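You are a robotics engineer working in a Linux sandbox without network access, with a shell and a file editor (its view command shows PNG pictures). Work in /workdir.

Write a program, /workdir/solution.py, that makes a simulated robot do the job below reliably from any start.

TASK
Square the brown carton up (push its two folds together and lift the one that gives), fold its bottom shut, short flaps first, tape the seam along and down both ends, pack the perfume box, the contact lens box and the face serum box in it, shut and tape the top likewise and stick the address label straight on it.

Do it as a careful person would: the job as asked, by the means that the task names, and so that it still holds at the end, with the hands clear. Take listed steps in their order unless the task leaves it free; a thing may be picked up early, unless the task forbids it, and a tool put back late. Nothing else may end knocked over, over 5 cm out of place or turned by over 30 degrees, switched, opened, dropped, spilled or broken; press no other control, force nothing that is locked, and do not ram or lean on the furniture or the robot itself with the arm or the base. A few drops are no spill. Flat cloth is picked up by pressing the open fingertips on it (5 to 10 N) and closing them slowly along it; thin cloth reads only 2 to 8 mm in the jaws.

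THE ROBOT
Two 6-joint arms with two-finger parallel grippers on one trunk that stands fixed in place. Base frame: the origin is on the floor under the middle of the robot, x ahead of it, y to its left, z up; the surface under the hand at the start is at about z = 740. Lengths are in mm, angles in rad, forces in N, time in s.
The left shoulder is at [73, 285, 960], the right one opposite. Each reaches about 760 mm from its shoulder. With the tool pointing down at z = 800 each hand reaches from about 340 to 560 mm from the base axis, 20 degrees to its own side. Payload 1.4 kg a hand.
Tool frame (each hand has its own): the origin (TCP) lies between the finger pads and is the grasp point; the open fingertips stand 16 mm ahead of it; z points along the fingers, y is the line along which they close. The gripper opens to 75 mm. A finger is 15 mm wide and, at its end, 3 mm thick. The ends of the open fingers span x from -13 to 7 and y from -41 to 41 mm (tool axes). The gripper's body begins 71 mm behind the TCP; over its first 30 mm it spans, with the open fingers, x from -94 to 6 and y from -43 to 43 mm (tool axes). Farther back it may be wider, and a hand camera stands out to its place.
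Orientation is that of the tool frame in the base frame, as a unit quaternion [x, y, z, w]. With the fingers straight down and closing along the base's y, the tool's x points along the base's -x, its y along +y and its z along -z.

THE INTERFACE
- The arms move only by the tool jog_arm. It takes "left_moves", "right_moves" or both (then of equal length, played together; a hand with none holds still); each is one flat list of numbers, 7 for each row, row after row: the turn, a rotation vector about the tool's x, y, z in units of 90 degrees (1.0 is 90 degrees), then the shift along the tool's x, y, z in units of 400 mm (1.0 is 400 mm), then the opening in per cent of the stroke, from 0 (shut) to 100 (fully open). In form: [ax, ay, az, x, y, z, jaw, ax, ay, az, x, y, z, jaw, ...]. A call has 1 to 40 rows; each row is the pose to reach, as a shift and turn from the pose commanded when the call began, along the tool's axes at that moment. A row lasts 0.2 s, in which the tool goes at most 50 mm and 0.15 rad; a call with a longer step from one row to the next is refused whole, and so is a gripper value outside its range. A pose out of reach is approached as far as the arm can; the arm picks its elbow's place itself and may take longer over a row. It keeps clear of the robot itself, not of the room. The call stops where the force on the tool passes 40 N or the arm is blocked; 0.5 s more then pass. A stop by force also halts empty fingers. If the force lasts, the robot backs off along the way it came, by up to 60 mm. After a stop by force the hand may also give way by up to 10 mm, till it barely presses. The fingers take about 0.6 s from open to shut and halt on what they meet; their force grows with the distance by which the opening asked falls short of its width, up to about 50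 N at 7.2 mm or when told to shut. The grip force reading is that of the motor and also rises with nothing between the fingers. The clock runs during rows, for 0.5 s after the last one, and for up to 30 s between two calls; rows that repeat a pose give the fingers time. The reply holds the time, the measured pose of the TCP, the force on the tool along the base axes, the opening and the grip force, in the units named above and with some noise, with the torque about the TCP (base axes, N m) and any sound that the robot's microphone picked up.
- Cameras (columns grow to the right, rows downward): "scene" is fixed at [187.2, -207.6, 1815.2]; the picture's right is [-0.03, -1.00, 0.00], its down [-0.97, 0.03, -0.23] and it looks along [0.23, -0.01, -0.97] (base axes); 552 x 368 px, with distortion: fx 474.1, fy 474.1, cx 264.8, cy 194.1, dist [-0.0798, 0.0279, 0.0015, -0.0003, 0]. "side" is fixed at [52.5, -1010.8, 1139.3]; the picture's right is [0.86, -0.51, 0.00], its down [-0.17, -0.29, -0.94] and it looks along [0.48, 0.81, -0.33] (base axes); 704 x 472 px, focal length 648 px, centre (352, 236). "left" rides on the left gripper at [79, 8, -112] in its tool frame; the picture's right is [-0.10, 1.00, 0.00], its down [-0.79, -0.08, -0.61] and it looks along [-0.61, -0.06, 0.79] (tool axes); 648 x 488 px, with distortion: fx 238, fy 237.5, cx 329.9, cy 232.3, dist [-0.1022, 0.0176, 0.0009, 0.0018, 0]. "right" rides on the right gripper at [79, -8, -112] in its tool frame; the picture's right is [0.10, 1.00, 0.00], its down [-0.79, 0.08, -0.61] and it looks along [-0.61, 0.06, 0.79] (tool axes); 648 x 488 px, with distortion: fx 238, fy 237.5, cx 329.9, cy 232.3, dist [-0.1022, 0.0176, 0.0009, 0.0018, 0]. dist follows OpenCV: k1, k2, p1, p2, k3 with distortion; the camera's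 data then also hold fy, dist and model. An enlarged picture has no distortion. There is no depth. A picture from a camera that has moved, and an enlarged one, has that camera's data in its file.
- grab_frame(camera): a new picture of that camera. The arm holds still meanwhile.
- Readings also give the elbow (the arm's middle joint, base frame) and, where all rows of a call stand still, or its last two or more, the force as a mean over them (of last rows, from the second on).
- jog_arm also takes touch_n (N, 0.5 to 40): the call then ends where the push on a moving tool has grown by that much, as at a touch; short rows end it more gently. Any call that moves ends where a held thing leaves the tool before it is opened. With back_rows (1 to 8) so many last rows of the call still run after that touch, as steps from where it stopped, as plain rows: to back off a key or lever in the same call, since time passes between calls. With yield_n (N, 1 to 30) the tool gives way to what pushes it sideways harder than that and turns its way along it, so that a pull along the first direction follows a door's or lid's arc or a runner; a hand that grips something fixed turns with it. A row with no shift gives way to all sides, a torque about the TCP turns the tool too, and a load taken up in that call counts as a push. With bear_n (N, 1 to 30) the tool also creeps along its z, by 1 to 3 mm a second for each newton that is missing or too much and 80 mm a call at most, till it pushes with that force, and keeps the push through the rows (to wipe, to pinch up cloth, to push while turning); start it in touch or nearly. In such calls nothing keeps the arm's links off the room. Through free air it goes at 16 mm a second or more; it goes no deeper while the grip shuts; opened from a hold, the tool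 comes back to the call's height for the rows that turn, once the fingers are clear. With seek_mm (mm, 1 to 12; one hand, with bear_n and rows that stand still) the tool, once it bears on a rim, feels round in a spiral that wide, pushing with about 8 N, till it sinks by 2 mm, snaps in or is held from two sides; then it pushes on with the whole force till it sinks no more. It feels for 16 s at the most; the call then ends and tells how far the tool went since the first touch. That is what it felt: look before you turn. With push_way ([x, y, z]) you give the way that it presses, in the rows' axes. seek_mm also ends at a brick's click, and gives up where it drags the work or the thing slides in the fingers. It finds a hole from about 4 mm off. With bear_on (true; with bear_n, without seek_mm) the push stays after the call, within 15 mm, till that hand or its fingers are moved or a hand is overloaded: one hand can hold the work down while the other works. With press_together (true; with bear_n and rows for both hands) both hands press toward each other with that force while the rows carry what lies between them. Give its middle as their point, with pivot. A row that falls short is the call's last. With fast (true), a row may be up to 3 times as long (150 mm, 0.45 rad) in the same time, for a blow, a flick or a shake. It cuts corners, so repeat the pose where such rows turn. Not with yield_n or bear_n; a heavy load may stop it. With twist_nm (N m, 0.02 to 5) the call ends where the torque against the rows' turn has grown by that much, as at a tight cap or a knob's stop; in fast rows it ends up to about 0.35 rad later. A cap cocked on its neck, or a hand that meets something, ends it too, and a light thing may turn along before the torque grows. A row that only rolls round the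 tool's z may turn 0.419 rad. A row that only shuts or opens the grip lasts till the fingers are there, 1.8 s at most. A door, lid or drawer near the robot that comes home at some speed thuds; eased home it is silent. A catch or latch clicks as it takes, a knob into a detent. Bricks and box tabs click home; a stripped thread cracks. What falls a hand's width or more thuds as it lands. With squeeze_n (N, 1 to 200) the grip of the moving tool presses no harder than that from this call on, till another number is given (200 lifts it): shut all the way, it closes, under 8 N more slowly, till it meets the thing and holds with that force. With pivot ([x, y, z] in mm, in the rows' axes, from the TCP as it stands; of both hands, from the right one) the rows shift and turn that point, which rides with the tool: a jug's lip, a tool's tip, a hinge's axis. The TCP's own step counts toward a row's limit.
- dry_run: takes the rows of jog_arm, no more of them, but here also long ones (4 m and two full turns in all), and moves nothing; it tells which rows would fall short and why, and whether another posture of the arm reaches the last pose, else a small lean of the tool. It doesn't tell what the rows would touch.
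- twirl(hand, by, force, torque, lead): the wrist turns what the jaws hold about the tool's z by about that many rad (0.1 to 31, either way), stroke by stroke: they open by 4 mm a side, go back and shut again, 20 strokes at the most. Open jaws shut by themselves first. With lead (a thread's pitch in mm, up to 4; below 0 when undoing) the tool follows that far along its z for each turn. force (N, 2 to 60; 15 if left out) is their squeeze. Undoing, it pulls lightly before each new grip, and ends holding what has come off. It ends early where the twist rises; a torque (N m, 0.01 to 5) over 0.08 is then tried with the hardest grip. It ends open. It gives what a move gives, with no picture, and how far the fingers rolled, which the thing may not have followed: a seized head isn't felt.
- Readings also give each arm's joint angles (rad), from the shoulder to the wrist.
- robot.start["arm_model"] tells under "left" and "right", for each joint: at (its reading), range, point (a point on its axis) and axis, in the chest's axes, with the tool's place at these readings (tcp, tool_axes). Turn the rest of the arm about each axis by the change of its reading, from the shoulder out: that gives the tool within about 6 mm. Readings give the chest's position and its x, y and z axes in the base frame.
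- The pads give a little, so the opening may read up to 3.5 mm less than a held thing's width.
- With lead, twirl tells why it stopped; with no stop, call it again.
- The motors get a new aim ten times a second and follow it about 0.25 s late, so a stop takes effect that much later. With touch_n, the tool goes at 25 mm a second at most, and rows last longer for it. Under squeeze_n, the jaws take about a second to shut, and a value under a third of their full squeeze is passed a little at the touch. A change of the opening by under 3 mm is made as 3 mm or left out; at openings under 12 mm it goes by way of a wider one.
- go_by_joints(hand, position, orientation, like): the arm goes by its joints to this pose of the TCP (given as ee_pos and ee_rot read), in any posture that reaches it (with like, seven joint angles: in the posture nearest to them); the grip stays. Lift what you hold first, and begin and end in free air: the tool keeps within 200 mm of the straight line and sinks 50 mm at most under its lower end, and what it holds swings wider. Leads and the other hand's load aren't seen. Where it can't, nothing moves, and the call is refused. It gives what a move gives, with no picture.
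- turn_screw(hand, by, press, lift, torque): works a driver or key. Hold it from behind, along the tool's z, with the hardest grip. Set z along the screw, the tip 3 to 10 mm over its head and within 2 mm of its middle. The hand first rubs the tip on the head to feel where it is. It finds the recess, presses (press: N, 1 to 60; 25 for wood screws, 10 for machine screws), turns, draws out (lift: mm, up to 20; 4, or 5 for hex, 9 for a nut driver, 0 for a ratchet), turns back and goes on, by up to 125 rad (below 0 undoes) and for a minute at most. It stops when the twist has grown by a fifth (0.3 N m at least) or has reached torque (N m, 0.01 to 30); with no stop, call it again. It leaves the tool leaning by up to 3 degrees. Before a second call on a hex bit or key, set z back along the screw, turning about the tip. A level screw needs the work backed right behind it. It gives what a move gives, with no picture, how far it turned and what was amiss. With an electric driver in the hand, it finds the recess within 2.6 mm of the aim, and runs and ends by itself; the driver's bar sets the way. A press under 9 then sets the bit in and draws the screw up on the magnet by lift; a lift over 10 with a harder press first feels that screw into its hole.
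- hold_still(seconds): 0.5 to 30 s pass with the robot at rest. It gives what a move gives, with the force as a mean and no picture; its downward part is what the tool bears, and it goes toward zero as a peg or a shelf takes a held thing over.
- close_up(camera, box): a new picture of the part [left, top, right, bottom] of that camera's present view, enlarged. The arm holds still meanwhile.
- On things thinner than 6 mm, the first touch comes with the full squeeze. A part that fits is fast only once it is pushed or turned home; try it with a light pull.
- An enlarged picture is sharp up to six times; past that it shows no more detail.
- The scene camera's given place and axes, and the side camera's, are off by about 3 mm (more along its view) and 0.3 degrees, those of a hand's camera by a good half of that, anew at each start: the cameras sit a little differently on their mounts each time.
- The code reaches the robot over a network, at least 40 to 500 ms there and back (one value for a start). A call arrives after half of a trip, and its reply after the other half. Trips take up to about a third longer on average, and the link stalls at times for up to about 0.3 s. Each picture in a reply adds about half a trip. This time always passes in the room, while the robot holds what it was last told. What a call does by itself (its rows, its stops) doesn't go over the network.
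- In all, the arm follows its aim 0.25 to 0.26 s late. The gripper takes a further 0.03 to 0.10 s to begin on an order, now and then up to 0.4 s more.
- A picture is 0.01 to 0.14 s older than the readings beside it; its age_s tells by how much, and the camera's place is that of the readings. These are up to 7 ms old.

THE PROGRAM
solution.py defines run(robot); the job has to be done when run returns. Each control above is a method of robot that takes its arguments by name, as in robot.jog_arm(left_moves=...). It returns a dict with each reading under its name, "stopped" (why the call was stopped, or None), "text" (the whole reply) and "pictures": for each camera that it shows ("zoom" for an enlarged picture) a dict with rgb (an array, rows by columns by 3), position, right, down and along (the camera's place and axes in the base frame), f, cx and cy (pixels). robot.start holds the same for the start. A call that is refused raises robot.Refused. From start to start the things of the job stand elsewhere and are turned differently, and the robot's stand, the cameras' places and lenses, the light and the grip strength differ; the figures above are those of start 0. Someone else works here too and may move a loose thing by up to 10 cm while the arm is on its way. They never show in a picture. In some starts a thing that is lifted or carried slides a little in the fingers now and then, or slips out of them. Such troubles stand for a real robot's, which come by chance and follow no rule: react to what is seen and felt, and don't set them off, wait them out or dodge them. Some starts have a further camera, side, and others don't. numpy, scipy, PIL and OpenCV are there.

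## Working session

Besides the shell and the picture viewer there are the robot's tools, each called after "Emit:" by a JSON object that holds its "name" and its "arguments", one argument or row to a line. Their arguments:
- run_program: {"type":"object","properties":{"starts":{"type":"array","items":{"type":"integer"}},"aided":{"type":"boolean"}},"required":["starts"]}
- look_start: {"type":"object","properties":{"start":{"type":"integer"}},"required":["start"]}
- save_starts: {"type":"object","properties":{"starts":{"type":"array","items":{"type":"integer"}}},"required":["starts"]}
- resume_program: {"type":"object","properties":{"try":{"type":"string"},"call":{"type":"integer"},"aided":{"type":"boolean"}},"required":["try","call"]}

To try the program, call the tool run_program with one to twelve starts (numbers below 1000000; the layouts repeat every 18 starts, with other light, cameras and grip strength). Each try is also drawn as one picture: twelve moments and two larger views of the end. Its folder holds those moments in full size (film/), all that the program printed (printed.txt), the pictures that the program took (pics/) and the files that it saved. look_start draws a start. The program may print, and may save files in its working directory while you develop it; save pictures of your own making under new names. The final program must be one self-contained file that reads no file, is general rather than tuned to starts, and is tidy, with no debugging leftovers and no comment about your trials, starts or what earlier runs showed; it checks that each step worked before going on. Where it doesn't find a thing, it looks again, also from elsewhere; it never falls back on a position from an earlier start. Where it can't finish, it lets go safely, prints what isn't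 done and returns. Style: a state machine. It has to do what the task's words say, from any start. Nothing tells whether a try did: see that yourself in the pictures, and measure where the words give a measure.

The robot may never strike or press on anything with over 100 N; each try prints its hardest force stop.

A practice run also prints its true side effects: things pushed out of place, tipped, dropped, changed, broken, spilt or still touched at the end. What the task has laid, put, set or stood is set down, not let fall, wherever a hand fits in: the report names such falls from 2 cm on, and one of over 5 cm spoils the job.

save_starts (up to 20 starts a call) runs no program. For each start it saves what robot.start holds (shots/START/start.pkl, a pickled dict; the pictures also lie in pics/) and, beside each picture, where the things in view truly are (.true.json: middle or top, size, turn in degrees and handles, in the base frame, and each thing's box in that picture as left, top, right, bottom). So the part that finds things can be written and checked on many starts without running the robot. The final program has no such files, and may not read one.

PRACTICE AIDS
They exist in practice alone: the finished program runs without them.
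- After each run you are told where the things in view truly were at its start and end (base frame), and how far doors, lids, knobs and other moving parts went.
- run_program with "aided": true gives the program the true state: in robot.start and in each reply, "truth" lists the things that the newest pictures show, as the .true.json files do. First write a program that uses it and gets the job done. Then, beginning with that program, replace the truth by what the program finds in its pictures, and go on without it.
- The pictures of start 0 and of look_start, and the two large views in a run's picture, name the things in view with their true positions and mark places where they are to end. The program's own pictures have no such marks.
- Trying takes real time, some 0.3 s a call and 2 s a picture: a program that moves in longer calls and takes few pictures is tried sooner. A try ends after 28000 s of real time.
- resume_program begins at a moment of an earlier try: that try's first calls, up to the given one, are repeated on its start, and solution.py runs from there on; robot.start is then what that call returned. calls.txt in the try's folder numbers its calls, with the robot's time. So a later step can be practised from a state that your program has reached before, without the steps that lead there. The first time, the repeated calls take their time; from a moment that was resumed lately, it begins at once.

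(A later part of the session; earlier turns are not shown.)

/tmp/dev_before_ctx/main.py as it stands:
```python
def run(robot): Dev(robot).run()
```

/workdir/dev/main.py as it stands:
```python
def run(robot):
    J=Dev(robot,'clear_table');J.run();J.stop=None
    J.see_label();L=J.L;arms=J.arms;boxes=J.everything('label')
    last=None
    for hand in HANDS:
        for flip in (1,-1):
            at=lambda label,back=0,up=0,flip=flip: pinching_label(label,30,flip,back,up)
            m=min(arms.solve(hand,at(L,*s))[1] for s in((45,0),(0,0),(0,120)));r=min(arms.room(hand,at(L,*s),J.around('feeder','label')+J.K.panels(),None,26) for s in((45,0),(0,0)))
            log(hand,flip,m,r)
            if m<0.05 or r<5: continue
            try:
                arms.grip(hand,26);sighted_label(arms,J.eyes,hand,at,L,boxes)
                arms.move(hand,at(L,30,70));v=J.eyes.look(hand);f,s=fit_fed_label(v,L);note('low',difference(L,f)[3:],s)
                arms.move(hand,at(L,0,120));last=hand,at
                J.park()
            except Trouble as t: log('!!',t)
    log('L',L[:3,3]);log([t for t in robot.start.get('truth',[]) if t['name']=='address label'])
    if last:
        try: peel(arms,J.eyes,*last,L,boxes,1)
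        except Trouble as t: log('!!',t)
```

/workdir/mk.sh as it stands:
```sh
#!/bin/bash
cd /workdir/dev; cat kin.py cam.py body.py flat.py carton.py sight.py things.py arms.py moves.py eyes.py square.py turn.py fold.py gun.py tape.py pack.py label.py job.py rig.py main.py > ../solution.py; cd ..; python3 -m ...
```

Emit:
{"name": "run_program", "arguments": {
  "starts": [8010,8011,8015,8020,8026,7005],
  "aided": true
}}

```text
start 8010: the program crashed; ended at 74 s after 54 calls; force stops 0; side effects: none; picture: runs/108_start8010/film.png
truly, at the start (base frame, mm): brown carton middle [452.0, -280.0, 742.0], turned -75.0 degrees; perfume box middle [316.0, 31.0, 758.0], turned -53.0 degrees; brown carton inside top [409.0, -292.0, 818.0], turned -75.0 degrees; contact lens box middle [225.0, -164.0, 753.0], turned 95.0 degrees; face serum box middle [253.0, 154.0, 757.0], turned -68.0 degrees; address label middle [507.0, -85.0, 815.0], turned -71.0 degrees; brown carton left bottom flap middle [362.0, -273.0, 748.0], turned to 0.0 degrees (shut 90.0, open 0.0); brown carton front bottom flap middle [366.0, -303.0, 742.0], turned to 0.1 degrees (shut 90.0, open 0.0); brown carton left wall middle [444.0, -251.0, 748.0], turned to 2.0 degrees (shut 90.0, open 0.0); label feeder middle [539.0, -74.0, 777.0], turned -71.0 degrees; brown carton back bottom flap middle [405.0, -448.0, 751.0], turned to 0.0 degrees (shut 90.0, open 0.0); brown carton right bottom flap middle [417.0, -476.0, 744.0], turned to -0.0 degrees (shut 90.0, open 0.0); brown carton back wall middle [491.0, -425.0, 751.0], turned to 178.0 degrees (shut 90.0, open 0.0); brown carton left top flap middle [526.0, -229.0, 748.0], turned to 0.0 degrees (shut 90.0, open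 0.0); brown carton front top flap middle [538.0, -257.0, 742.0], turned to 0.0 degrees (shut 90.0, open 0.0); brown carton back top flap middle [577.0, -402.0, 751.0], turned to -0.1 degrees (shut 90.0, open 0.0)
truly, at the end (base frame, mm): brown carton middle [452.0, -280.0, 742.0], turned -75.0 degrees; perfume box middle [316.0, 31.0, 758.0], turned -53.0 degrees; brown carton inside top [409.0, -292.0, 818.0], turned -75.0 degrees; contact lens box middle [225.0, -164.0, 753.0], turned 95.0 degrees; face serum box middle [253.0, 154.0, 757.0], turned -68.0 degrees; address label middle [507.0, -85.0, 815.0], turned -71.0 degrees; red tape gun middle [436.0, -618.0, 769.0], turned 9.0 degrees; brown carton back bottom flap middle [405.0, -448.0, 751.0], turned to 0.0 degrees (shut 90.0, open 0.0); brown carton right bottom flap middle [417.0, -476.0, 744.0], turned to -0.0 degrees (shut 90.0, open 0.0); folded pyjama top middle [370.0, 847.0, 771.0], turned -89.0 degrees; folded pyjama top middle [361.0, 850.0, 750.0], turned -91.0 degrees; brown carton front bottom flap middle [366.0, -303.0, 742.0], turned to 0.1 degrees (shut 90.0, open 0.0); brown carton back wall middle [491.0, -425.0, 751.0], turned to 178.0 degrees (shut 90.0, open 0.0)
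truly, parts that move: brown carton left bottom flap turns from 90 (shut) to 0 (open) degrees: 0 at the start, 0 to 0 on the way, 0 at the end; brown carton front bottom flap turns from 90 (shut) to 0 (open) degrees: 0.1 at the start, 0.1 to 0.1 on the way, 0.1 at the end; brown carton left wall turns from 90 (shut) to 0 (open) degrees: 2 at the start, 2 to 2 on the way, 2 at the end; brown carton back bottom flap turns from 90 (shut) to 0 (open) degrees: 0 at the start, 0 to 0 on the way, 0 at the end; brown carton right bottom flap turns from 90 (shut) to 0 (open) degrees: -0 at the start, -0 to -0 on the way, -0 at the end; brown carton back wall turns from 90 (shut) to 0 (open) degrees: 178 at the start, 178 to 178 on the way, 178 at the end; brown carton left top flap turns from 90 (shut) to 0 (open) degrees: 0 at the start, 0 to 0 on the way, 0 at the end; brown carton front top flap turns from 90 (shut) to 0 (open) degrees: 0 at the start, 0 to 0 on the way, 0 at the end
Traceback (most recent call last):
  File "solution.py", line 3411, in run
    m=min(arms.solve(hand,at(L,*s))[1] for s in((45,0),(0,0),(0,120)));r=min(arms.room(hand,at(L,*s),J.around('feeder','label')+J.K.panels(),None,26) for s in((45,0),(0,0)))
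                                                                         ~~~^^^^^^^^^^^^^^^^^^^^^^^^^^^^^^^^^^^^^^^^^^^^^^^^^^^^^^^^^^^^^^^^^^^^^^^^^^^^^^^^^^^^^^^^^^^^^^^^^
  File "solution.py", line 3411, in <genexpr>
    m=min(arms.solve(hand,at(L,*s))[1] for s in((45,0),(0,0),(0,120)));r=min(arms.room(hand,at(L,*s),J.around('feeder','label')+J.K.panels(),None,26) for s in((45,0),(0,0)))
                                                                             ~~~~~~~~~^^^^^^^^^^^^^^^^^^^^^^^^^^^^^^^^^^^^^^^^^^^^^^^^^^^^^^^^^^^^^^^
  File "solution.py", line 1069, in room
    return min(clearance(balls, boxes + [TOP]), ball_clearance(balls, others) - 10, self.own_room(hand, T, balls))
                                                ~~~~~~~~~~~~~~^^^^^^^^^^^^^^^
  File "solution.py", line 404, in ball_clearance
    return (np.linalg.norm(a[:, None, :3] - b[None, :, :3], axis=2) - a[:, None, 3] - b[None, :, 3]).min()
                                            ~^^^^^^^^^^^^^
TypeError: 'NoneType' object is not subscriptable

start 8011: the program crashed; ended at 68 s after 54 calls; force stops 0; side effects: none; picture: runs/108_start8011/film.png
truly, at the start (base frame, mm): brown carton middle [529.0, -151.0, 742.0], turned -72.0 degrees; perfume box middle [381.0, 36.0, 758.0], turned -178.0 degrees; brown carton inside top [486.0, -165.0, 818.0], turned -72.0 degrees; contact lens box middle [420.0, 220.0, 753.0], turned 142.0 degrees; face serum box middle [490.0, 38.0, 757.0], turned 33.0 degrees; address label middle [618.0, 68.0, 815.0], turned -68.0 degrees; brown carton left bottom flap middle [439.0, -149.0, 748.0], turned to 0.0 degrees (shut 90.0, open 0.0); brown carton front bottom flap middle [444.0, -179.0, 742.0], turned to 0.0 degrees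 (shut 90.0, open 0.0); brown carton back bottom flap middle [490.0, -321.0, 751.0], turned to 0.0 degrees (shut 90.0, open 0.0); brown carton left wall middle [520.0, -123.0, 748.0], turned to 2.0 degrees (shut 90.0, open 0.0); brown carton right bottom flap middle [503.0, -349.0, 744.0], turned to -0.0 degrees (shut 90.0, open 0.0); brown carton back wall middle [575.0, -294.0, 751.0], turned to 178.0 degrees (shut 90.0, open 0.0); brown carton right wall middle [584.0, -323.0, 744.0], turned to 2.0 degrees (shut 90.0, open 0.0); brown carton left top flap middle [601.0, -97.0, 748.0], turned to 0.0 degrees (shut 90.0, open 0.0); brown carton front top flap middle [613.0, -124.0, 742.0], turned to 0.0 degrees (shut 90.0, open 0.0); brown carton back top flap middle [659.0, -267.0, 751.0], turned to 0.0 degrees (shut 90.0, open 0.0)
truly, at the end (base frame, mm): perfume box middle [381.0, 36.0, 758.0], turned -178.0 degrees; brown carton inside top [486.0, -165.0, 818.0], turned -72.0 degrees; contact lens box middle [420.0, 220.0, 753.0], turned 142.0 degrees; face serum box middle [490.0, 38.0, 757.0], turned 33.0 degrees; address label middle [618.0, 68.0, 815.0], turned -68.0 degrees
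truly, parts that move: brown carton left bottom flap turns from 90 (shut) to 0 (open) degrees: 0 at the start, 0 to 0 on the way, 0 at the end; brown carton front bottom flap turns from 90 (shut) to 0 (open) degrees: 0 at the start, 0 to 0 on the way, 0 at the end; brown carton back bottom flap turns from 90 (shut) to 0 (open) degrees: 0 at the start, 0 to 0 on the way, 0 at the end; brown carton left wall turns from 90 (shut) to 0 (open) degrees: 2 at the start, 2 to 2 on the way, 2 at the end; brown carton right bottom flap turns from 90 (shut) to 0 (open) degrees: -0 at the start, -0 to -0 on the way, -0 at the end; brown carton back wall turns from 90 (shut) to 0 (open) degrees: 178 at the start, 178 to 178 on the way, 178 at the end; brown carton right wall turns from 90 (shut) to 0 (open) degrees: 2 at the start, 2 to 2 on the way, 2 at the end; brown carton left top flap turns from 90 (shut) to 0 (open) degrees: 0 at the start, 0 to 0 on the way, 0 at the end
Traceback (most recent call last):
  File "solution.py", line 3411, in run
    m=min(arms.solve(hand,at(L,*s))[1] for s in((45,0),(0,0),(0,120)));r=min(arms.room(hand,at(L,*s),J.around('feeder','label')+J.K.panels(),None,26) for s in((45,0),(0,0)))
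                                                                         ~~~^^^^^^^^^^^^^^^^^^^^^^^^^^^^^^^^^^^^^^^^^^^^^^^^^^^^^^^^^^^^^^^^^^^^^^^^^^^^^^^^^^^^^^^^^^^^^^^^^
  File "solution.py", line 3411, in <genexpr>
    m=min(arms.solve(hand,at(L,*s))[1] for s in((45,0),(0,0),(0,120)));r=min(arms.room(hand,at(L,*s),J.around('feeder','label')+J.K.panels(),None,26) for s in((45,0),(0,0)))
                                                                             ~~~~~~~~~^^^^^^^^^^^^^^^^^^^^^^^^^^^^^^^^^^^^^^^^^^^^^^^^^^^^^^^^^^^^^^^
  File "solution.py", line 1069, in room
    return min(clearance(balls, boxes + [TOP]), ball_clearance(balls, others) - 10, self.own_room(hand, T, balls))
                                                ~~~~~~~~~~~~~~^^^^^^^^^^^^^^^
  File "solution.py", line 404, in ball_clearance
    return (np.linalg.norm(a[:, None, :3] - b[None, :, :3], axis=2) - a[:, None, 3] - b[None, :, 3]).min()
                                            ~^^^^^^^^^^^^^
TypeError: 'NoneType' object is not subscriptable

start 8015: the program crashed; ended at 76 s after 54 calls; force stops 0; side effects: none; picture: runs/108_start8015/film.png
truly, at the start (base frame, mm): brown carton middle [482.0, -193.0, 742.0], turned -110.0 degrees; perfume box middle [390.0, 8.0, 758.0], turned -28.0 degrees; brown carton inside top [440.0, -177.0, 818.0], turned -110.0 degrees; contact lens box middle [523.0, 156.0, 753.0], turned 92.0 degrees; face serum box middle [328.0, 189.0, 757.0], turned -17.0 degrees; address label middle [508.0, 10.0, 815.0], turned -90.0 degrees; brown carton front bottom flap middle [398.0, -162.0, 742.0], turned to 0.0 degrees (shut 90.0, open 0.0); brown carton left bottom flap middle [412.0, -135.0, 748.0], turned to 0.0 degrees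 (shut 90.0, open 0.0); brown carton back bottom flap middle [347.0, -303.0, 751.0], turned to 0.0 degrees (shut 90.0, open 0.0); brown carton right bottom flap middle [340.0, -333.0, 744.0], turned to -0.0 degrees (shut 90.0, open 0.0); brown carton left wall middle [492.0, -164.0, 748.0], turned to 2.0 degrees (shut 90.0, open 0.0); brown carton back wall middle [430.0, -333.0, 751.0], turned to 178.0 degrees (shut 90.0, open 0.0); brown carton right wall middle [420.0, -362.0, 744.0], turned to 2.0 degrees (shut 90.0, open 0.0); brown carton left top flap middle [572.0, -193.0, 748.0], turned to 0.0 degrees (shut 90.0, open 0.0); brown carton front top flap middle [565.0, -223.0, 742.0], turned to 0.0 degrees (shut 90.0, open 0.0); label feeder middle [541.0, 10.0, 777.0], turned -90.0 degrees
truly, at the end (base frame, mm): brown carton middle [482.0, -193.0, 742.0], turned -110.0 degrees; perfume box middle [390.0, 8.0, 758.0], turned -28.0 degrees; brown carton inside top [440.0, -177.0, 818.0], turned -110.0 degrees; contact lens box middle [523.0, 156.0, 753.0], turned 92.0 degrees; face serum box middle [328.0, 189.0, 757.0], turned -17.0 degrees; address label middle [508.0, 10.0, 815.0], turned -90.0 degrees; brown carton right bottom flap middle [340.0, -333.0, 744.0], turned to -0.0 degrees (shut 90.0, open 0.0); brown carton back bottom flap middle [347.0, -303.0, 751.0], turned to 0.0 degrees (shut 90.0, open 0.0); brown carton right wall middle [420.0, -362.0, 744.0], turned to 2.0 degrees (shut 90.0, open 0.0); brown carton back wall middle [430.0, -333.0, 751.0], turned to 178.0 degrees (shut 90.0, open 0.0); red tape gun middle [533.0, -566.0, 769.0], turned 34.0 degrees
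truly, parts that move: brown carton front bottom flap turns from 90 (shut) to 0 (open) degrees: 0 at the start, 0 to 0 on the way, 0 at the end; brown carton left bottom flap turns from 90 (shut) to 0 (open) degrees: 0 at the start, 0 to 0 on the way, 0 at the end; brown carton back bottom flap turns from 90 (shut) to 0 (open) degrees: 0 at the start, 0 to 0 on the way, 0 at the end; brown carton right bottom flap turns from 90 (shut) to 0 (open) degrees: -0 at the start, -0 to -0 on the way, -0 at the end; brown carton left wall turns from 90 (shut) to 0 (open) degrees: 2 at the start, 2 to 2 on the way, 2 at the end; brown carton back wall turns from 90 (shut) to 0 (open) degrees: 178 at the start, 178 to 178 on the way, 178 at the end; brown carton right wall turns from 90 (shut) to 0 (open) degrees: 2 at the start, 2 to 2 on the way, 2 at the end; brown carton left top flap turns from 90 (shut) to 0 (open) degrees: 0 at the start, 0 to 0 on the way, 0 at the end
Traceback (most recent call last):
  File "solution.py", line 3411, in run
    m=min(arms.solve(hand,at(L,*s))[1] for s in((45,0),(0,0),(0,120)));r=min(arms.room(hand,at(L,*s),J.around('feeder','label')+J.K.panels(),None,26) for s in((45,0),(0,0)))
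                                                                         ~~~^^^^^^^^^^^^^^^^^^^^^^^^^^^^^^^^^^^^^^^^^^^^^^^^^^^^^^^^^^^^^^^^^^^^^^^^^^^^^^^^^^^^^^^^^^^^^^^^^
  File "solution.py", line 3411, in <genexpr>
    m=min(arms.solve(hand,at(L,*s))[1] for s in((45,0),(0,0),(0,120)));r=min(arms.room(hand,at(L,*s),J.around('feeder','label')+J.K.panels(),None,26) for s in((45,0),(0,0)))
                                                                             ~~~~~~~~~^^^^^^^^^^^^^^^^^^^^^^^^^^^^^^^^^^^^^^^^^^^^^^^^^^^^^^^^^^^^^^^
  File "solution.py", line 1069, in room
    return min(clearance(balls, boxes + [TOP]), ball_clearance(balls, others) - 10, self.own_room(hand, T, balls))
                                                ~~~~~~~~~~~~~~^^^^^^^^^^^^^^^
  File "solution.py", line 404, in ball_clearance
    return (np.linalg.norm(a[:, None, :3] - b[None, :, :3], axis=2) - a[:, None, 3] - b[None, :, 3]).min()
                                            ~^^^^^^^^^^^^^
TypeError: 'NoneType' object is not subscriptable

start 8020: the program crashed; ended at 66 s after 54 calls; force stops 0; side effects: none; picture: runs/108_start8020/film.png
truly, at the start (base frame, mm): brown carton middle [390.0, -74.0, 742.0], turned -124.0 degrees; perfume box middle [240.0, 118.0, 758.0], turned 168.0 degrees; brown carton inside top [353.0, -49.0, 818.0], turned -124.0 degrees; contact lens box middle [336.0, 159.0, 753.0], turned -84.0 degrees; face serum box middle [448.0, 312.0, 757.0], turned 167.0 degrees; address label middle [482.0, 176.0, 815.0], turned -94.0 degrees; brown carton front bottom flap middle [316.0, -24.0, 742.0], turned to 0.0 degrees (shut 90.0, open 0.0); brown carton left bottom flap middle [336.0, -1.0, 748.0], turned to 0.0 degrees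 (shut 90.0, open 0.0); brown carton left wall middle [407.0, -49.0, 748.0], turned to 2.0 degrees (shut 90.0, open 0.0); brown carton back bottom flap middle [232.0, -147.0, 751.0], turned to 0.0 degrees (shut 90.0, open 0.0); brown carton back wall middle [305.0, -198.0, 751.0], turned to 178.0 degrees (shut 90.0, open 0.0); brown carton right wall middle [288.0, -223.0, 744.0], turned to 2.0 degrees (shut 90.0, open 0.0); brown carton front top flap middle [463.0, -124.0, 742.0], turned to 0.0 degrees (shut 90.0, open 0.0); brown carton left top flap middle [477.0, -97.0, 748.0], turned to 0.0 degrees (shut 90.0, open 0.0); brown carton back top flap middle [378.0, -248.0, 751.0], turned to 0.0 degrees (shut 90.0, open 0.0); brown carton right top flap middle [358.0, -270.0, 744.0], turned to -0.0 degrees (shut 90.0, open 0.0)
truly, at the end (base frame, mm): brown carton middle [390.0, -74.0, 742.0], turned -124.0 degrees; perfume box middle [240.0, 118.0, 758.0], turned 168.0 degrees; brown carton inside top [353.0, -49.0, 818.0], turned -124.0 degrees; contact lens box middle [336.0, 159.0, 753.0], turned -84.0 degrees; face serum box middle [448.0, 312.0, 757.0], turned 167.0 degrees; address label middle [482.0, 176.0, 815.0], turned -94.0 degrees; red tape gun middle [374.0, -427.0, 769.0], turned -1.0 degrees; brown carton right top flap middle [358.0, -270.0, 744.0], turned to -0.0 degrees (shut 90.0, open 0.0)
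truly, parts that move: brown carton front bottom flap turns from 90 (shut) to 0 (open) degrees: 0 at the start, 0 to 0 on the way, 0 at the end; brown carton left bottom flap turns from 90 (shut) to 0 (open) degrees: 0 at the start, 0 to 0 on the way, 0 at the end; brown carton left wall turns from 90 (shut) to 0 (open) degrees: 2 at the start, 2 to 2 on the way, 2 at the end; brown carton back bottom flap turns from 90 (shut) to 0 (open) degrees: 0 at the start, 0 to 0 on the way, 0 at the end; brown carton back wall turns from 90 (shut) to 0 (open) degrees: 178 at the start, 178 to 178 on the way, 178 at the end; brown carton right wall turns from 90 (shut) to 0 (open) degrees: 2 at the start, 2 to 2 on the way, 2 at the end; brown carton front top flap turns from 90 (shut) to 0 (open) degrees: 0 at the start, 0 to 0 on the way, 0 at the end; brown carton left top flap turns from 90 (shut) to 0 (open) degrees: 0 at the start, 0 to 0 on the way, 0 at the end
Traceback (most recent call last):
  File "solution.py", line 3411, in run
    m=min(arms.solve(hand,at(L,*s))[1] for s in((45,0),(0,0),(0,120)));r=min(arms.room(hand,at(L,*s),J.around('feeder','label')+J.K.panels(),None,26) for s in((45,0),(0,0)))
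                                                                         ~~~^^^^^^^^^^^^^^^^^^^^^^^^^^^^^^^^^^^^^^^^^^^^^^^^^^^^^^^^^^^^^^^^^^^^^^^^^^^^^^^^^^^^^^^^^^^^^^^^^
  File "solution.py", line 3411, in <genexpr>
    m=min(arms.solve(hand,at(L,*s))[1] for s in((45,0),(0,0),(0,120)));r=min(arms.room(hand,at(L,*s),J.around('feeder','label')+J.K.panels(),None,26) for s in((45,0),(0,0)))
                                                                             ~~~~~~~~~^^^^^^^^^^^^^^^^^^^^^^^^^^^^^^^^^^^^^^^^^^^^^^^^^^^^^^^^^^^^^^^
  File "solution.py", line 1069, in room
    return min(clearance(balls, boxes + [TOP]), ball_clearance(balls, others) - 10, self.own_room(hand, T, balls))
                                                ~~~~~~~~~~~~~~^^^^^^^^^^^^^^^
  File "solution.py", line 404, in ball_clearance
    return (np.linalg.norm(a[:, None, :3] - b[None, :, :3], axis=2) - a[:, None, 3] - b[None, :, 3]).min()
                                            ~^^^^^^^^^^^^^
TypeError: 'NoneType' object is not subscriptable

start 8026: the program crashed; ended at 66 s after 54 calls; force stops 0; side effects: none; picture: runs/108_start8026/film.png
truly, at the start (base frame, mm): brown carton middle [394.0, -113.0, 742.0], turned -83.0 degrees; perfume box middle [370.0, 85.0, 758.0], turned 8.0 degrees; brown carton inside top [350.0, -119.0, 818.0], turned -83.0 degrees; contact lens box middle [348.0, 194.0, 753.0], turned -10.0 degrees; face serum box middle [486.0, 309.0, 757.0], turned -114.0 degrees; address label middle [542.0, 134.0, 815.0], turned -70.0 degrees; brown carton left bottom flap middle [306.0, -94.0, 748.0], turned to 0.0 degrees (shut 90.0, open 0.0); brown carton front bottom flap middle [306.0, -124.0, 742.0], turned to 0.0 degrees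 (shut 90.0, open 0.0); brown carton left wall middle [390.0, -83.0, 748.0], turned to 2.0 degrees (shut 90.0, open 0.0); brown carton left top flap middle [475.0, -73.0, 748.0], turned to 0.0 degrees (shut 90.0, open 0.0); brown carton back bottom flap middle [324.0, -273.0, 751.0], turned to 0.0 degrees (shut 90.0, open 0.0); brown carton front top flap middle [482.0, -102.0, 742.0], turned to 0.0 degrees (shut 90.0, open 0.0); brown carton back wall middle [412.0, -262.0, 751.0], turned to 178.0 degrees (shut 90.0, open 0.0); brown carton right bottom flap middle [332.0, -302.0, 744.0], turned to -0.0 degrees (shut 90.0, open 0.0); brown carton right wall middle [416.0, -292.0, 744.0], turned to 2.0 degrees (shut 90.0, open 0.0); label feeder middle [573.0, 145.0, 777.0], turned -70.0 degrees
truly, at the end (base frame, mm): perfume box middle [370.0, 85.0, 758.0], turned 8.0 degrees; brown carton inside top [350.0, -119.0, 818.0], turned -83.0 degrees; contact lens box middle [348.0, 194.0, 753.0], turned -10.0 degrees; face serum box middle [486.0, 309.0, 757.0], turned -114.0 degrees; address label middle [542.0, 134.0, 815.0], turned -70.0 degrees; brown carton right bottom flap middle [332.0, -302.0, 744.0], turned to -0.0 degrees (shut 90.0, open 0.0); red tape gun middle [464.0, -450.0, 769.0], turned 30.0 degrees; brown carton back bottom flap middle [324.0, -273.0, 751.0], turned to 0.0 degrees (shut 90.0, open 0.0)
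truly, parts that move: brown carton left bottom flap turns from 90 (shut) to 0 (open) degrees: 0 at the start, 0 to 0 on the way, 0 at the end; brown carton front bottom flap turns from 90 (shut) to 0 (open) degrees: 0 at the start, 0 to 0 on the way, 0 at the end; brown carton left wall turns from 90 (shut) to 0 (open) degrees: 2 at the start, 2 to 2 on the way, 2 at the end; brown carton left top flap turns from 90 (shut) to 0 (open) degrees: 0 at the start, 0 to 0 on the way, 0 at the end; brown carton back bottom flap turns from 90 (shut) to 0 (open) degrees: 0 at the start, 0 to 0 on the way, 0 at the end; brown carton front top flap turns from 90 (shut) to 0 (open) degrees: 0 at the start, 0 to 0 on the way, 0 at the end; brown carton back wall turns from 90 (shut) to 0 (open) degrees: 178 at the start, 178 to 178 on the way, 178 at the end; brown carton right bottom flap turns from 90 (shut) to 0 (open) degrees: -0 at the start, -0 to -0 on the way, -0 at the end
Traceback (most recent call last):
  File "solution.py", line 3411, in run
    m=min(arms.solve(hand,at(L,*s))[1] for s in((45,0),(0,0),(0,120)));r=min(arms.room(hand,at(L,*s),J.around('feeder','label')+J.K.panels(),None,26) for s in((45,0),(0,0)))
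                                                                         ~~~^^^^^^^^^^^^^^^^^^^^^^^^^^^^^^^^^^^^^^^^^^^^^^^^^^^^^^^^^^^^^^^^^^^^^^^^^^^^^^^^^^^^^^^^^^^^^^^^^
  File "solution.py", line 3411, in <genexpr>
    m=min(arms.solve(hand,at(L,*s))[1] for s in((45,0),(0,0),(0,120)));r=min(arms.room(hand,at(L,*s),J.around('feeder','label')+J.K.panels(),None,26) for s in((45,0),(0,0)))
                                                                             ~~~~~~~~~^^^^^^^^^^^^^^^^^^^^^^^^^^^^^^^^^^^^^^^^^^^^^^^^^^^^^^^^^^^^^^^
  File "solution.py", line 1069, in room
    return min(clearance(balls, boxes + [TOP]), ball_clearance(balls, others) - 10, self.own_room(hand, T, balls))
                                                ~~~~~~~~~~~~~~^^^^^^^^^^^^^^^
  File "solution.py", line 404, in ball_clearance
    return (np.linalg.norm(a[:, None, :3] - b[None, :, :3], axis=2) - a[:, None, 3] - b[None, :, 3]).min()
                                            ~^^^^^^^^^^^^^
TypeError: 'NoneType' object is not subscriptable

start 7005: the program crashed; ended at 76 s after 54 calls; force stops 0; side effects: none; picture: runs/108_start7005/film.png
truly, at the start (base frame, mm): brown carton middle [489.0, -87.0, 742.0], turned -63.0 degrees; perfume box middle [467.0, 170.0, 758.0], turned 47.0 degrees; brown carton inside top [449.0, -108.0, 818.0], turned -63.0 degrees; contact lens box middle [400.0, 319.0, 753.0], turned -66.0 degrees; face serum box middle [590.0, 282.0, 757.0], turned 6.0 degrees; address label middle [602.0, 121.0, 815.0], turned -67.0 degrees; brown carton left bottom flap middle [400.0, -99.0, 748.0], turned to 0.0 degrees (shut 90.0, open 0.0); brown carton front bottom flap middle [410.0, -128.0, 742.0], turned to 0.0 degrees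 (shut 90.0, open 0.0); brown carton left wall middle [475.0, -60.0, 748.0], turned to 2.0 degrees (shut 90.0, open 0.0); brown carton back bottom flap middle [479.0, -261.0, 751.0], turned to 0.0 degrees (shut 90.0, open 0.0); brown carton left top flap middle [550.0, -21.0, 748.0], turned to 0.0 degrees (shut 90.0, open 0.0); brown carton front top flap middle [568.0, -46.0, 742.0], turned to 0.0 degrees (shut 90.0, open 0.0); brown carton right bottom flap middle [496.0, -286.0, 744.0], turned to -0.0 degrees (shut 90.0, open 0.0); brown carton back wall middle [558.0, -220.0, 751.0], turned to 178.0 degrees (shut 90.0, open 0.0); brown carton right wall middle [572.0, -247.0, 744.0], turned to 2.0 degrees (shut 90.0, open 0.0); label feeder middle [632.0, 134.0, 777.0], turned -67.0 degrees
truly, at the end (base frame, mm): brown carton middle [489.0, -87.0, 742.0], turned -63.0 degrees; perfume box middle [467.0, 170.0, 758.0], turned 47.0 degrees; brown carton inside top [449.0, -108.0, 818.0], turned -63.0 degrees; contact lens box middle [400.0, 319.0, 753.0], turned -66.0 degrees; face serum box middle [590.0, 282.0, 757.0], turned 6.0 degrees; address label middle [602.0, 121.0, 815.0], turned -67.0 degrees
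truly, parts that move: brown carton left bottom flap turns from 90 (shut) to 0 (open) degrees: 0 at the start, 0 to 0 on the way, 0 at the end; brown carton front bottom flap turns from 90 (shut) to 0 (open) degrees: 0 at the start, 0 to 0 on the way, 0 at the end; brown carton left wall turns from 90 (shut) to 0 (open) degrees: 2 at the start, 2 to 2 on the way, 2 at the end; brown carton back bottom flap turns from 90 (shut) to 0 (open) degrees: 0 at the start, 0 to 0 on the way, 0 at the end; brown carton left top flap turns from 90 (shut) to 0 (open) degrees: 0 at the start, 0 to 0 on the way, 0 at the end; brown carton front top flap turns from 90 (shut) to 0 (open) degrees: 0 at the start, 0 to 0 on the way, 0 at the end; brown carton right bottom flap turns from 90 (shut) to 0 (open) degrees: -0 at the start, -0 to -0 on the way, -0 at the end; brown carton back wall turns from 90 (shut) to 0 (open) degrees: 178 at the start, 178 to 178 on the way, 178 at the end
Traceback (most recent call last):
  File "solution.py", line 3411, in run
    m=min(arms.solve(hand,at(L,*s))[1] for s in((45,0),(0,0),(0,120)));r=min(arms.room(hand,at(L,*s),J.around('feeder','label')+J.K.panels(),None,26) for s in((45,0),(0,0)))
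                                                                         ~~~^^^^^^^^^^^^^^^^^^^^^^^^^^^^^^^^^^^^^^^^^^^^^^^^^^^^^^^^^^^^^^^^^^^^^^^^^^^^^^^^^^^^^^^^^^^^^^^^^
  File "solution.py", line 3411, in <genexpr>
    m=min(arms.solve(hand,at(L,*s))[1] for s in((45,0),(0,0),(0,120)));r=min(arms.room(hand,at(L,*s),J.around('feeder','label')+J.K.panels(),None,26) for s in((45,0),(0,0)))
                                                                             ~~~~~~~~~^^^^^^^^^^^^^^^^^^^^^^^^^^^^^^^^^^^^^^^^^^^^^^^^^^^^^^^^^^^^^^^
  File "solution.py", line 1069, in room
    return min(clearance(balls, boxes + [TOP]), ball_clearance(balls, others) - 10, self.own_room(hand, T, balls))
                                                ~~~~~~~~~~~~~~^^^^^^^^^^^^^^^
  File "solution.py", line 404, in ball_clearance
    return (np.linalg.norm(a[:, None, :3] - b[None, :, :3], axis=2) - a[:, None, 3] - b[None, :, 3]).min()
                                            ~^^^^^^^^^^^^^
TypeError: 'NoneType' object is not subscriptable
```

```bash
cd /workdir && sed -i "s/J.K.panels(),None,26)/J.K.panels(),arms.balls(OTHER[hand]),26)/" dev/main.py && sed -i 's/^def run(robot):/def run(robot):\n    try: test(robot)\n    except Exception as t: log("CRASH",repr(t),traceback.extract_tb(t.__traceback__)[-1])\ndef test(robot):/' dev/main.py && ./mk.sh; cat /tmp/mcout.txt; pgrep -f fake.py
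```

```text
7485
8154
8156
```

Emit:
{"name": "run_program", "arguments": {
  "starts": [8010,8011,8020,8026]
}}

```text
start 8010: the program ran to its end; ended at 129 s after 91 calls; force stops 0; side effects: lp label is still touched; picture: runs/109_start8010/film.png
truly, at the start (base frame, mm): brown carton middle [452.0, -280.0, 742.0], turned -75.0 degrees; perfume box middle [316.0, 31.0, 758.0], turned -53.0 degrees; brown carton inside top [409.0, -292.0, 818.0], turned -75.0 degrees; contact lens box middle [225.0, -164.0, 753.0], turned 95.0 degrees; face serum box middle [253.0, 154.0, 757.0], turned -68.0 degrees; address label middle [507.0, -85.0, 815.0], turned -71.0 degrees; brown carton left bottom flap middle [362.0, -273.0, 748.0], turned to 0.0 degrees (shut 90.0, open 0.0); brown carton front bottom flap middle [366.0, -303.0, 742.0], turned to 0.1 degrees (shut 90.0, open 0.0); brown carton left wall middle [444.0, -251.0, 748.0], turned to 2.0 degrees (shut 90.0, open 0.0); label feeder middle [539.0, -74.0, 777.0], turned -71.0 degrees; brown carton back bottom flap middle [405.0, -448.0, 751.0], turned to 0.0 degrees (shut 90.0, open 0.0); brown carton right bottom flap middle [417.0, -476.0, 744.0], turned to -0.0 degrees (shut 90.0, open 0.0); brown carton back wall middle [491.0, -425.0, 751.0], turned to 178.0 degrees (shut 90.0, open 0.0); brown carton left top flap middle [526.0, -229.0, 748.0], turned to 0.0 degrees (shut 90.0, open 0.0); brown carton front top flap middle [538.0, -257.0, 742.0], turned to 0.0 degrees (shut 90.0, open 0.0); brown carton back top flap middle [577.0, -402.0, 751.0], turned to -0.1 degrees (shut 90.0, open 0.0)
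truly, at the end (base frame, mm): brown carton middle [452.0, -280.0, 742.0], turned -75.0 degrees; perfume box middle [316.0, 31.0, 758.0], turned -53.0 degrees; brown carton inside top [409.0, -292.0, 818.0], turned -75.0 degrees; contact lens box middle [225.0, -164.0, 753.0], turned 95.0 degrees; face serum box middle [253.0, 154.0, 757.0], turned -68.0 degrees; address label middle [498.0, -87.0, 915.0], turned -71.0 degrees; label feeder middle [539.0, -74.0, 777.0], turned -71.0 degrees; brown carton left top flap middle [526.0, -229.0, 748.0], turned to 0.0 degrees (shut 90.0, open 0.0); brown carton left wall middle [444.0, -251.0, 748.0], turned to 2.0 degrees (shut 90.0, open 0.0); brown carton front top flap middle [538.0, -257.0, 742.0], turned to 0.0 degrees (shut 90.0, open 0.0); brown carton left bottom flap middle [362.0, -273.0, 748.0], turned to 0.0 degrees (shut 90.0, open 0.0); brown carton front bottom flap middle [366.0, -303.0, 742.0], turned to 0.1 degrees (shut 90.0, open 0.0); brown carton back top flap middle [577.0, -402.0, 751.0], turned to -0.1 degrees (shut 90.0, open 0.0); brown carton back wall middle [491.0, -425.0, 751.0], turned to 178.0 degrees (shut 90.0, open 0.0); folded pyjama top middle [370.0, 847.0, 771.0], turned -89.0 degrees; folded pyjama top middle [361.0, 850.0, 750.0], turned -91.0 degrees
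truly, parts that move: brown carton left bottom flap turns from 90 (shut) to 0 (open) degrees: 0 at the start, 0 to 0 on the way, 0 at the end; brown carton front bottom flap turns from 90 (shut) to 0 (open) degrees: 0.1 at the start, 0.1 to 0.1 on the way, 0.1 at the end; brown carton left wall turns from 90 (shut) to 0 (open) degrees: 2 at the start, 2 to 2 on the way, 2 at the end; brown carton back bottom flap turns from 90 (shut) to 0 (open) degrees: 0 at the start, 0 to 0 on the way, 0 at the end; brown carton right bottom flap turns from 90 (shut) to 0 (open) degrees: -0 at the start, -0 to -0 on the way, -0 at the end; brown carton back wall turns from 90 (shut) to 0 (open) degrees: 178 at the start, 178 to 178 on the way, 178 at the end; brown carton left top flap turns from 90 (shut) to 0 (open) degrees: 0 at the start, 0 to 0 on the way, 0 at the end; brown carton front top flap turns from 90 (shut) to 0 (open) degrees: 0 at the start, 0 to 0 on the way, 0 at the end

start 8011: the program ran to its end; ended at 138 s after 99 calls; force stops 0; side effects: lp label is still touched; picture: runs/109_start8011/film.png
truly, at the start (base frame, mm): brown carton middle [529.0, -151.0, 742.0], turned -72.0 degrees; perfume box middle [381.0, 36.0, 758.0], turned -178.0 degrees; brown carton inside top [486.0, -165.0, 818.0], turned -72.0 degrees; contact lens box middle [420.0, 220.0, 753.0], turned 142.0 degrees; face serum box middle [490.0, 38.0, 757.0], turned 33.0 degrees; address label middle [618.0, 68.0, 815.0], turned -68.0 degrees; brown carton left bottom flap middle [439.0, -149.0, 748.0], turned to 0.0 degrees (shut 90.0, open 0.0); brown carton front bottom flap middle [444.0, -179.0, 742.0], turned to 0.0 degrees (shut 90.0, open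 0.0); brown carton back bottom flap middle [490.0, -321.0, 751.0], turned to 0.0 degrees (shut 90.0, open 0.0); brown carton left wall middle [520.0, -123.0, 748.0], turned to 2.0 degrees (shut 90.0, open 0.0); brown carton right bottom flap middle [503.0, -349.0, 744.0], turned to -0.0 degrees (shut 90.0, open 0.0); brown carton back wall middle [575.0, -294.0, 751.0], turned to 178.0 degrees (shut 90.0, open 0.0); brown carton right wall middle [584.0, -323.0, 744.0], turned to 2.0 degrees (shut 90.0, open 0.0); brown carton left top flap middle [601.0, -97.0, 748.0], turned to 0.0 degrees (shut 90.0, open 0.0); brown carton front top flap middle [613.0, -124.0, 742.0], turned to 0.0 degrees (shut 90.0, open 0.0); brown carton back top flap middle [659.0, -267.0, 751.0], turned to 0.0 degrees (shut 90.0, open 0.0)
truly, at the end (base frame, mm): brown carton middle [529.0, -151.0, 742.0], turned -72.0 degrees; perfume box middle [381.0, 36.0, 758.0], turned -178.0 degrees; brown carton inside top [486.0, -165.0, 818.0], turned -72.0 degrees; contact lens box middle [420.0, 220.0, 753.0], turned 142.0 degrees; face serum box middle [490.0, 38.0, 757.0], turned 33.0 degrees; address label middle [610.0, 63.0, 909.0], turned -68.0 degrees; label feeder middle [649.0, 80.0, 777.0], turned -68.0 degrees; brown carton left top flap middle [601.0, -97.0, 748.0], turned to 0.0 degrees (shut 90.0, open 0.0); brown carton left wall middle [520.0, -123.0, 748.0], turned to 2.0 degrees (shut 90.0, open 0.0); brown carton front top flap middle [613.0, -124.0, 742.0], turned to 0.0 degrees (shut 90.0, open 0.0); brown carton left bottom flap middle [439.0, -149.0, 748.0], turned to 0.0 degrees (shut 90.0, open 0.0); brown carton front bottom flap middle [444.0, -179.0, 742.0],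 turned to 0.0 degrees (shut 90.0, open 0.0); brown carton back top flap middle [659.0, -267.0, 751.0], turned to 0.0 degrees (shut 90.0, open 0.0); brown carton back wall middle [575.0, -294.0, 751.0], turned to 178.0 degrees (shut 90.0, open 0.0); brown carton leaflet middle [856.0, -222.0, 873.0], turned -88.0 degrees; brown carton right top flap middle [665.0, -297.0, 744.0], turned to -0.0 degrees (shut 90.0, open 0.0)
truly, parts that move: brown carton left bottom flap turns from 90 (shut) to 0 (open) degrees: 0 at the start, 0 to 0 on the way, 0 at the end; brown carton front bottom flap turns from 90 (shut) to 0 (open) degrees: 0 at the start, 0 to 0 on the way, 0 at the end; brown carton back bottom flap turns from 90 (shut) to 0 (open) degrees: 0 at the start, 0 to 0 on the way, 0 at the end; brown carton left wall turns from 90 (shut) to 0 (open) degrees: 2 at the start, 2 to 2 on the way, 2 at the end; brown carton right bottom flap turns from 90 (shut) to 0 (open) degrees: -0 at the start, -0 to -0 on the way, -0 at the end; brown carton back wall turns from 90 (shut) to 0 (open) degrees: 178 at the start, 178 to 178 on the way, 178 at the end; brown carton right wall turns from 90 (shut) to 0 (open) degrees: 2 at the start, 2 to 2 on the way, 2 at the end; brown carton left top flap turns from 90 (shut) to 0 (open) degrees: 0 at the start, 0 to 0 on the way, 0 at the end

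start 8020: the program ran to its end; ended at 103 s after 81 calls; force stops 0; side effects: lp label is still touched; picture: runs/109_start8020/film.png
truly, at the start (base frame, mm): brown carton middle [390.0, -74.0, 742.0], turned -124.0 degrees; perfume box middle [240.0, 118.0, 758.0], turned 168.0 degrees; brown carton inside top [353.0, -49.0, 818.0], turned -124.0 degrees; contact lens box middle [336.0, 159.0, 753.0], turned -84.0 degrees; face serum box middle [448.0, 312.0, 757.0], turned 167.0 degrees; address label middle [482.0, 176.0, 815.0], turned -94.0 degrees; brown carton front bottom flap middle [316.0, -24.0, 742.0], turned to 0.0 degrees (shut 90.0, open 0.0); brown carton left bottom flap middle [336.0, -1.0, 748.0], turned to 0.0 degrees (shut 90.0, open 0.0); brown carton left wall middle [407.0, -49.0, 748.0], turned to 2.0 degrees (shut 90.0, open 0.0); brown carton back bottom flap middle [232.0, -147.0, 751.0], turned to 0.0 degrees (shut 90.0, open 0.0); brown carton back wall middle [305.0, -198.0, 751.0], turned to 178.0 degrees (shut 90.0, open 0.0); brown carton right wall middle [288.0, -223.0, 744.0], turned to 2.0 degrees (shut 90.0, open 0.0); brown carton front top flap middle [463.0, -124.0, 742.0], turned to 0.0 degrees (shut 90.0, open 0.0); brown carton left top flap middle [477.0, -97.0, 748.0], turned to 0.0 degrees (shut 90.0, open 0.0); brown carton back top flap middle [378.0, -248.0, 751.0], turned to 0.0 degrees (shut 90.0, open 0.0); brown carton right top flap middle [358.0, -270.0, 744.0], turned to -0.0 degrees (shut 90.0, open 0.0)
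truly, at the end (base frame, mm): brown carton middle [390.0, -74.0, 742.0], turned -124.0 degrees; perfume box middle [240.0, 118.0, 758.0], turned 168.0 degrees; brown carton inside top [353.0, -49.0, 818.0], turned -124.0 degrees; contact lens box middle [336.0, 159.0, 753.0], turned -84.0 degrees; face serum box middle [448.0, 312.0, 757.0], turned 167.0 degrees; address label middle [471.0, 177.0, 912.0], turned -94.0 degrees; label feeder middle [515.0, 174.0, 777.0], turned -94.0 degrees; brown carton left bottom flap middle [336.0, -1.0, 748.0], turned to 0.0 degrees (shut 90.0, open 0.0); brown carton left wall middle [407.0, -49.0, 748.0], turned to 2.0 degrees (shut 90.0, open 0.0); brown carton front bottom flap middle [316.0, -24.0, 742.0], turned to 0.0 degrees (shut 90.0, open 0.0); brown carton left top flap middle [477.0, -97.0, 748.0], turned to 0.0 degrees (shut 90.0, open 0.0); red tape gun middle [374.0, -427.0, 769.0], turned -1.0 degrees; brown carton front top flap middle [463.0, -124.0, 742.0], turned to 0.0 degrees (shut 90.0, open 0.0); brown carton back bottom flap middle [232.0, -147.0, 751.0], turned to 0.0 degrees (shut 90.0, open 0.0); brown carton back wall middle [305.0, -198.0, 751.0], turned to 178.0 degrees (shut 90.0, open 0.0); brown carton right top flap middle [358.0, -270.0, 744.0], turned to -0.0 degrees (shut 90.0, open 0.0)
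truly, parts that move: brown carton front bottom flap turns from 90 (shut) to 0 (open) degrees: 0 at the start, 0 to 0 on the way, 0 at the end; brown carton left bottom flap turns from 90 (shut) to 0 (open) degrees: 0 at the start, 0 to 0 on the way, 0 at the end; brown carton left wall turns from 90 (shut) to 0 (open) degrees: 2 at the start, 2 to 2 on the way, 2 at the end; brown carton back bottom flap turns from 90 (shut) to 0 (open) degrees: 0 at the start, 0 to 0 on the way, 0 at the end; brown carton back wall turns from 90 (shut) to 0 (open) degrees: 178 at the start, 178 to 178 on the way, 178 at the end; brown carton right wall turns from 90 (shut) to 0 (open) degrees: 2 at the start, 2 to 2 on the way, 2 at the end; brown carton front top flap turns from 90 (shut) to 0 (open) degrees: 0 at the start, 0 to 0 on the way, 0 at the end; brown carton left top flap turns from 90 (shut) to 0 (open) degrees: 0 at the start, 0 to 0 on the way, 0 at the end

start 8026: the program ran to its end; ended at 139 s after 98 calls; force stops 0; side effects: lp label is still touched; picture: runs/109_start8026/film.png
truly, at the start (base frame, mm): brown carton middle [394.0, -113.0, 742.0], turned -83.0 degrees; perfume box middle [370.0, 85.0, 758.0], turned 8.0 degrees; brown carton inside top [350.0, -119.0, 818.0], turned -83.0 degrees; contact lens box middle [348.0, 194.0, 753.0], turned -10.0 degrees; face serum box middle [486.0, 309.0, 757.0], turned -114.0 degrees; address label middle [542.0, 134.0, 815.0], turned -70.0 degrees; brown carton left bottom flap middle [306.0, -94.0, 748.0], turned to 0.0 degrees (shut 90.0, open 0.0); brown carton front bottom flap middle [306.0, -124.0, 742.0], turned to 0.0 degrees (shut 90.0, open 0.0); brown carton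 left wall middle [390.0, -83.0, 748.0], turned to 2.0 degrees (shut 90.0, open 0.0); brown carton left top flap middle [475.0, -73.0, 748.0], turned to 0.0 degrees (shut 90.0, open 0.0); brown carton back bottom flap middle [324.0, -273.0, 751.0], turned to 0.0 degrees (shut 90.0, open 0.0); brown carton front top flap middle [482.0, -102.0, 742.0], turned to 0.0 degrees (shut 90.0, open 0.0); brown carton back wall middle [412.0, -262.0, 751.0], turned to 178.0 degrees (shut 90.0, open 0.0); brown carton right bottom flap middle [332.0, -302.0, 744.0], turned to -0.0 degrees (shut 90.0, open 0.0); brown carton right wall middle [416.0, -292.0, 744.0], turned to 2.0 degrees (shut 90.0, open 0.0); label feeder middle [573.0, 145.0, 777.0], turned -70.0 degrees
truly, at the end (base frame, mm): brown carton middle [394.0, -113.0, 742.0], turned -83.0 degrees; perfume box middle [370.0, 85.0, 758.0], turned 8.0 degrees; brown carton inside top [350.0, -119.0, 818.0], turned -83.0 degrees; contact lens box middle [348.0, 194.0, 753.0], turned -10.0 degrees; face serum box middle [486.0, 309.0, 757.0], turned -114.0 degrees; address label middle [542.0, 134.0, 906.0], turned -70.0 degrees; label feeder middle [497.0, 115.0, 777.0], turned -68.0 degrees; brown carton left top flap middle [475.0, -73.0, 748.0], turned to 0.0 degrees (shut 90.0, open 0.0); brown carton front top flap middle [482.0, -102.0, 742.0], turned to 0.0 degrees (shut 90.0, open 0.0); brown carton left wall middle [390.0, -83.0, 748.0], turned to 2.0 degrees (shut 90.0, open 0.0); brown carton left bottom flap middle [306.0, -94.0, 748.0], turned to 0.0 degrees (shut 90.0, open 0.0); brown carton front bottom flap middle [306.0, -124.0, 742.0], turned to 0.0 degrees (shut 90.0, open 0.0); brown carton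 back top flap middle [501.0, -251.0, 751.0], turned to 0.0 degrees (shut 90.0, open 0.0); brown carton back wall middle [412.0, -262.0, 751.0], turned to 178.0 degrees (shut 90.0, open 0.0); brown carton leaflet middle [815.0, -181.0, 873.0], turned -81.0 degrees
truly, parts that move: brown carton left bottom flap turns from 90 (shut) to 0 (open) degrees: 0 at the start, 0 to 0 on the way, 0 at the end; brown carton front bottom flap turns from 90 (shut) to 0 (open) degrees: 0 at the start, 0 to 0 on the way, 0 at the end; brown carton left wall turns from 90 (shut) to 0 (open) degrees: 2 at the start, 2 to 2 on the way, 2 at the end; brown carton left top flap turns from 90 (shut) to 0 (open) degrees: 0 at the start, 0 to 0 on the way, 0 at the end; brown carton back bottom flap turns from 90 (shut) to 0 (open) degrees: 0 at the start, 0 to 0 on the way, 0 at the end; brown carton front top flap turns from 90 (shut) to 0 (open) degrees: 0 at the start, 0 to 0 on the way, 0 at the end; brown carton back wall turns from 90 (shut) to 0 (open) degrees: 178 at the start, 178 to 178 on the way, 178 at the end; brown carton right bottom flap turns from 90 (shut) to 0 (open) degrees: -0 at the start, -0 to -0 on the way, -0 at the end
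```

```bash
cd /workdir && for s in 8010 8011 8020 8026; do echo == $s; sed -n '/^clear_table/,$p' runs/109_start$s/log.txt | cut -c1-150; done; cat /tmp/mcout.txt; python3 - <<'E'
import cv2,glob,numpy as np
fs=sorted(glob.glob('runs/109_start8010/v*sighted*'))[:2]+sorted(glob.glob('runs/109_start8026/v*sighted*'))[:4]
ims=[cv2.resize(cv2.imread(f),(432,325)) for f in fs];ims+=[ims[0]*0]*(6-len(ims))
cv2.imwrite('/tmp/a.png',np.vstack([np.hstack(ims[:3]),np.hstack(ims[3:])]))
E
```

```text
== 8010
clear_table n=52 t=66 cpu=11
left 1 -0.486367524882145 39.964772360876964
left -1 -0.9550665837030521 58.351532413367266
right 1 0.2255174479338864 53.5709612291695
  . label sighted [4.9 1.4 0. ] 0.09 1.0
  . low [1.3 3.3 0. ] 1.0
right -1 0.30450290331470775 44.36838267251619
  . label sighted [ 7.6 -4.8  0. ] 0.75 1.0
  . low [ 6.3 -3.6  0. ] 1.0
L [508. -87. 815.]
[]
  . label sighted [ 7.8 -4.7  0. ] 0.69 1.0
  . label pinch [-0.3  0.3  0.8] [-2.4 -1.6  3.1] 12.1
  . label pinched [3.8 1.1 6.4] [-0.6 -0.4 -1. ] 0.2
  . feeder bare [1. 1.]
== 8011
clear_table n=52 t=61 cpu=11
left 1 0.4677958410462016 28.480800011709213
  . label sighted [ 6.7 -2.3  0. ] 0.21 1.0
  . low [ 6.4 -3.3  0. ] 0.97
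left -1 -0.3267704387010797 27.854594789814666
right 1 0.3153831979248003 28.480800011709213
  . label sighted [13.1 -2.7  0. ] 1.2 0.67
  . low [16.7 -1.   0. ] 0.67
right -1 0.6601109144854549 27.854594789814666
  . label sighted [12.5 -0.7  0. ] 0.79 0.66
  . low [12.4  1.5  0. ] 0.66
L [626.2  71.9 815. ]
[]
  . label sighted [13.  -1.3  0. ] 0.94 0.66
  . label pinch [-1.1  1.3  1.1] [-6.6 -5.3  3.4] 12.2
  . label pinched [3.2 1.9 9.3] [-6.  -3.4  2.6] 0.3
  . feeder bare [1. 1.]
== 8020
clear_table n=52 t=59 cpu=10
left 1 0.19214644275982273 38.598994752681975
  . label sighted [6. 3. 0.] 0.42 1.0
  . low [5.4 2.2 0. ] 1.0
left -1 0.01786028798447914 30.968323809025918
right 1 -0.5040729983698058 43.222713407348536
right -1 -0.4793533734827246 43.222713407348536
L [481.3 175.1 815. ]
[]
  . label sighted [6.3 3.6 0. ] 0.26 1.0
  . label pinch [-1.  -0.6 -0.8] [-2.3  0.2  0.7] 12.2
  . label pinched [ 4.5 -1.3  7.9] [-0.6  0.2  0.9] 0.3
  . feeder bare [1. 1.]
== 8026
clear_table n=52 t=60 cpu=11
left 1 0.5918061825460539 36.064670465978324
  . label sighted [-0.8 -1.8  0. ] 0.23 1.0
  . low [-3.  -3.2  0. ] 0.93
left -1 -0.2523264749571714 36.01033727962883
right 1 0.22168135505621245 36.064670465978324
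  . label sighted [14.5 -5.2  0. ] 0.72 0.68
  . low [18.5 -3.5  0. ] 0.67
right -1 0.8226616633581998 36.01033727962883
  . label sighted [15.4  3.   0. ] 0.5 0.66
  . low [19.7  5.5  0. ] 0.66
L [538.6 134.6 815. ]
[]
  . label sighted [16.3  1.6  0. ] 0.66 0.66
  . label pinch [-0.8 -0.2  4.4] [-5.2 -3.5  4.1] 10.2
  . label pinched [ 0.8 -0.2  6.6] [-8.9 -4.1  2.5] 6.2
  . feeder bare [0.3 1. ]
```

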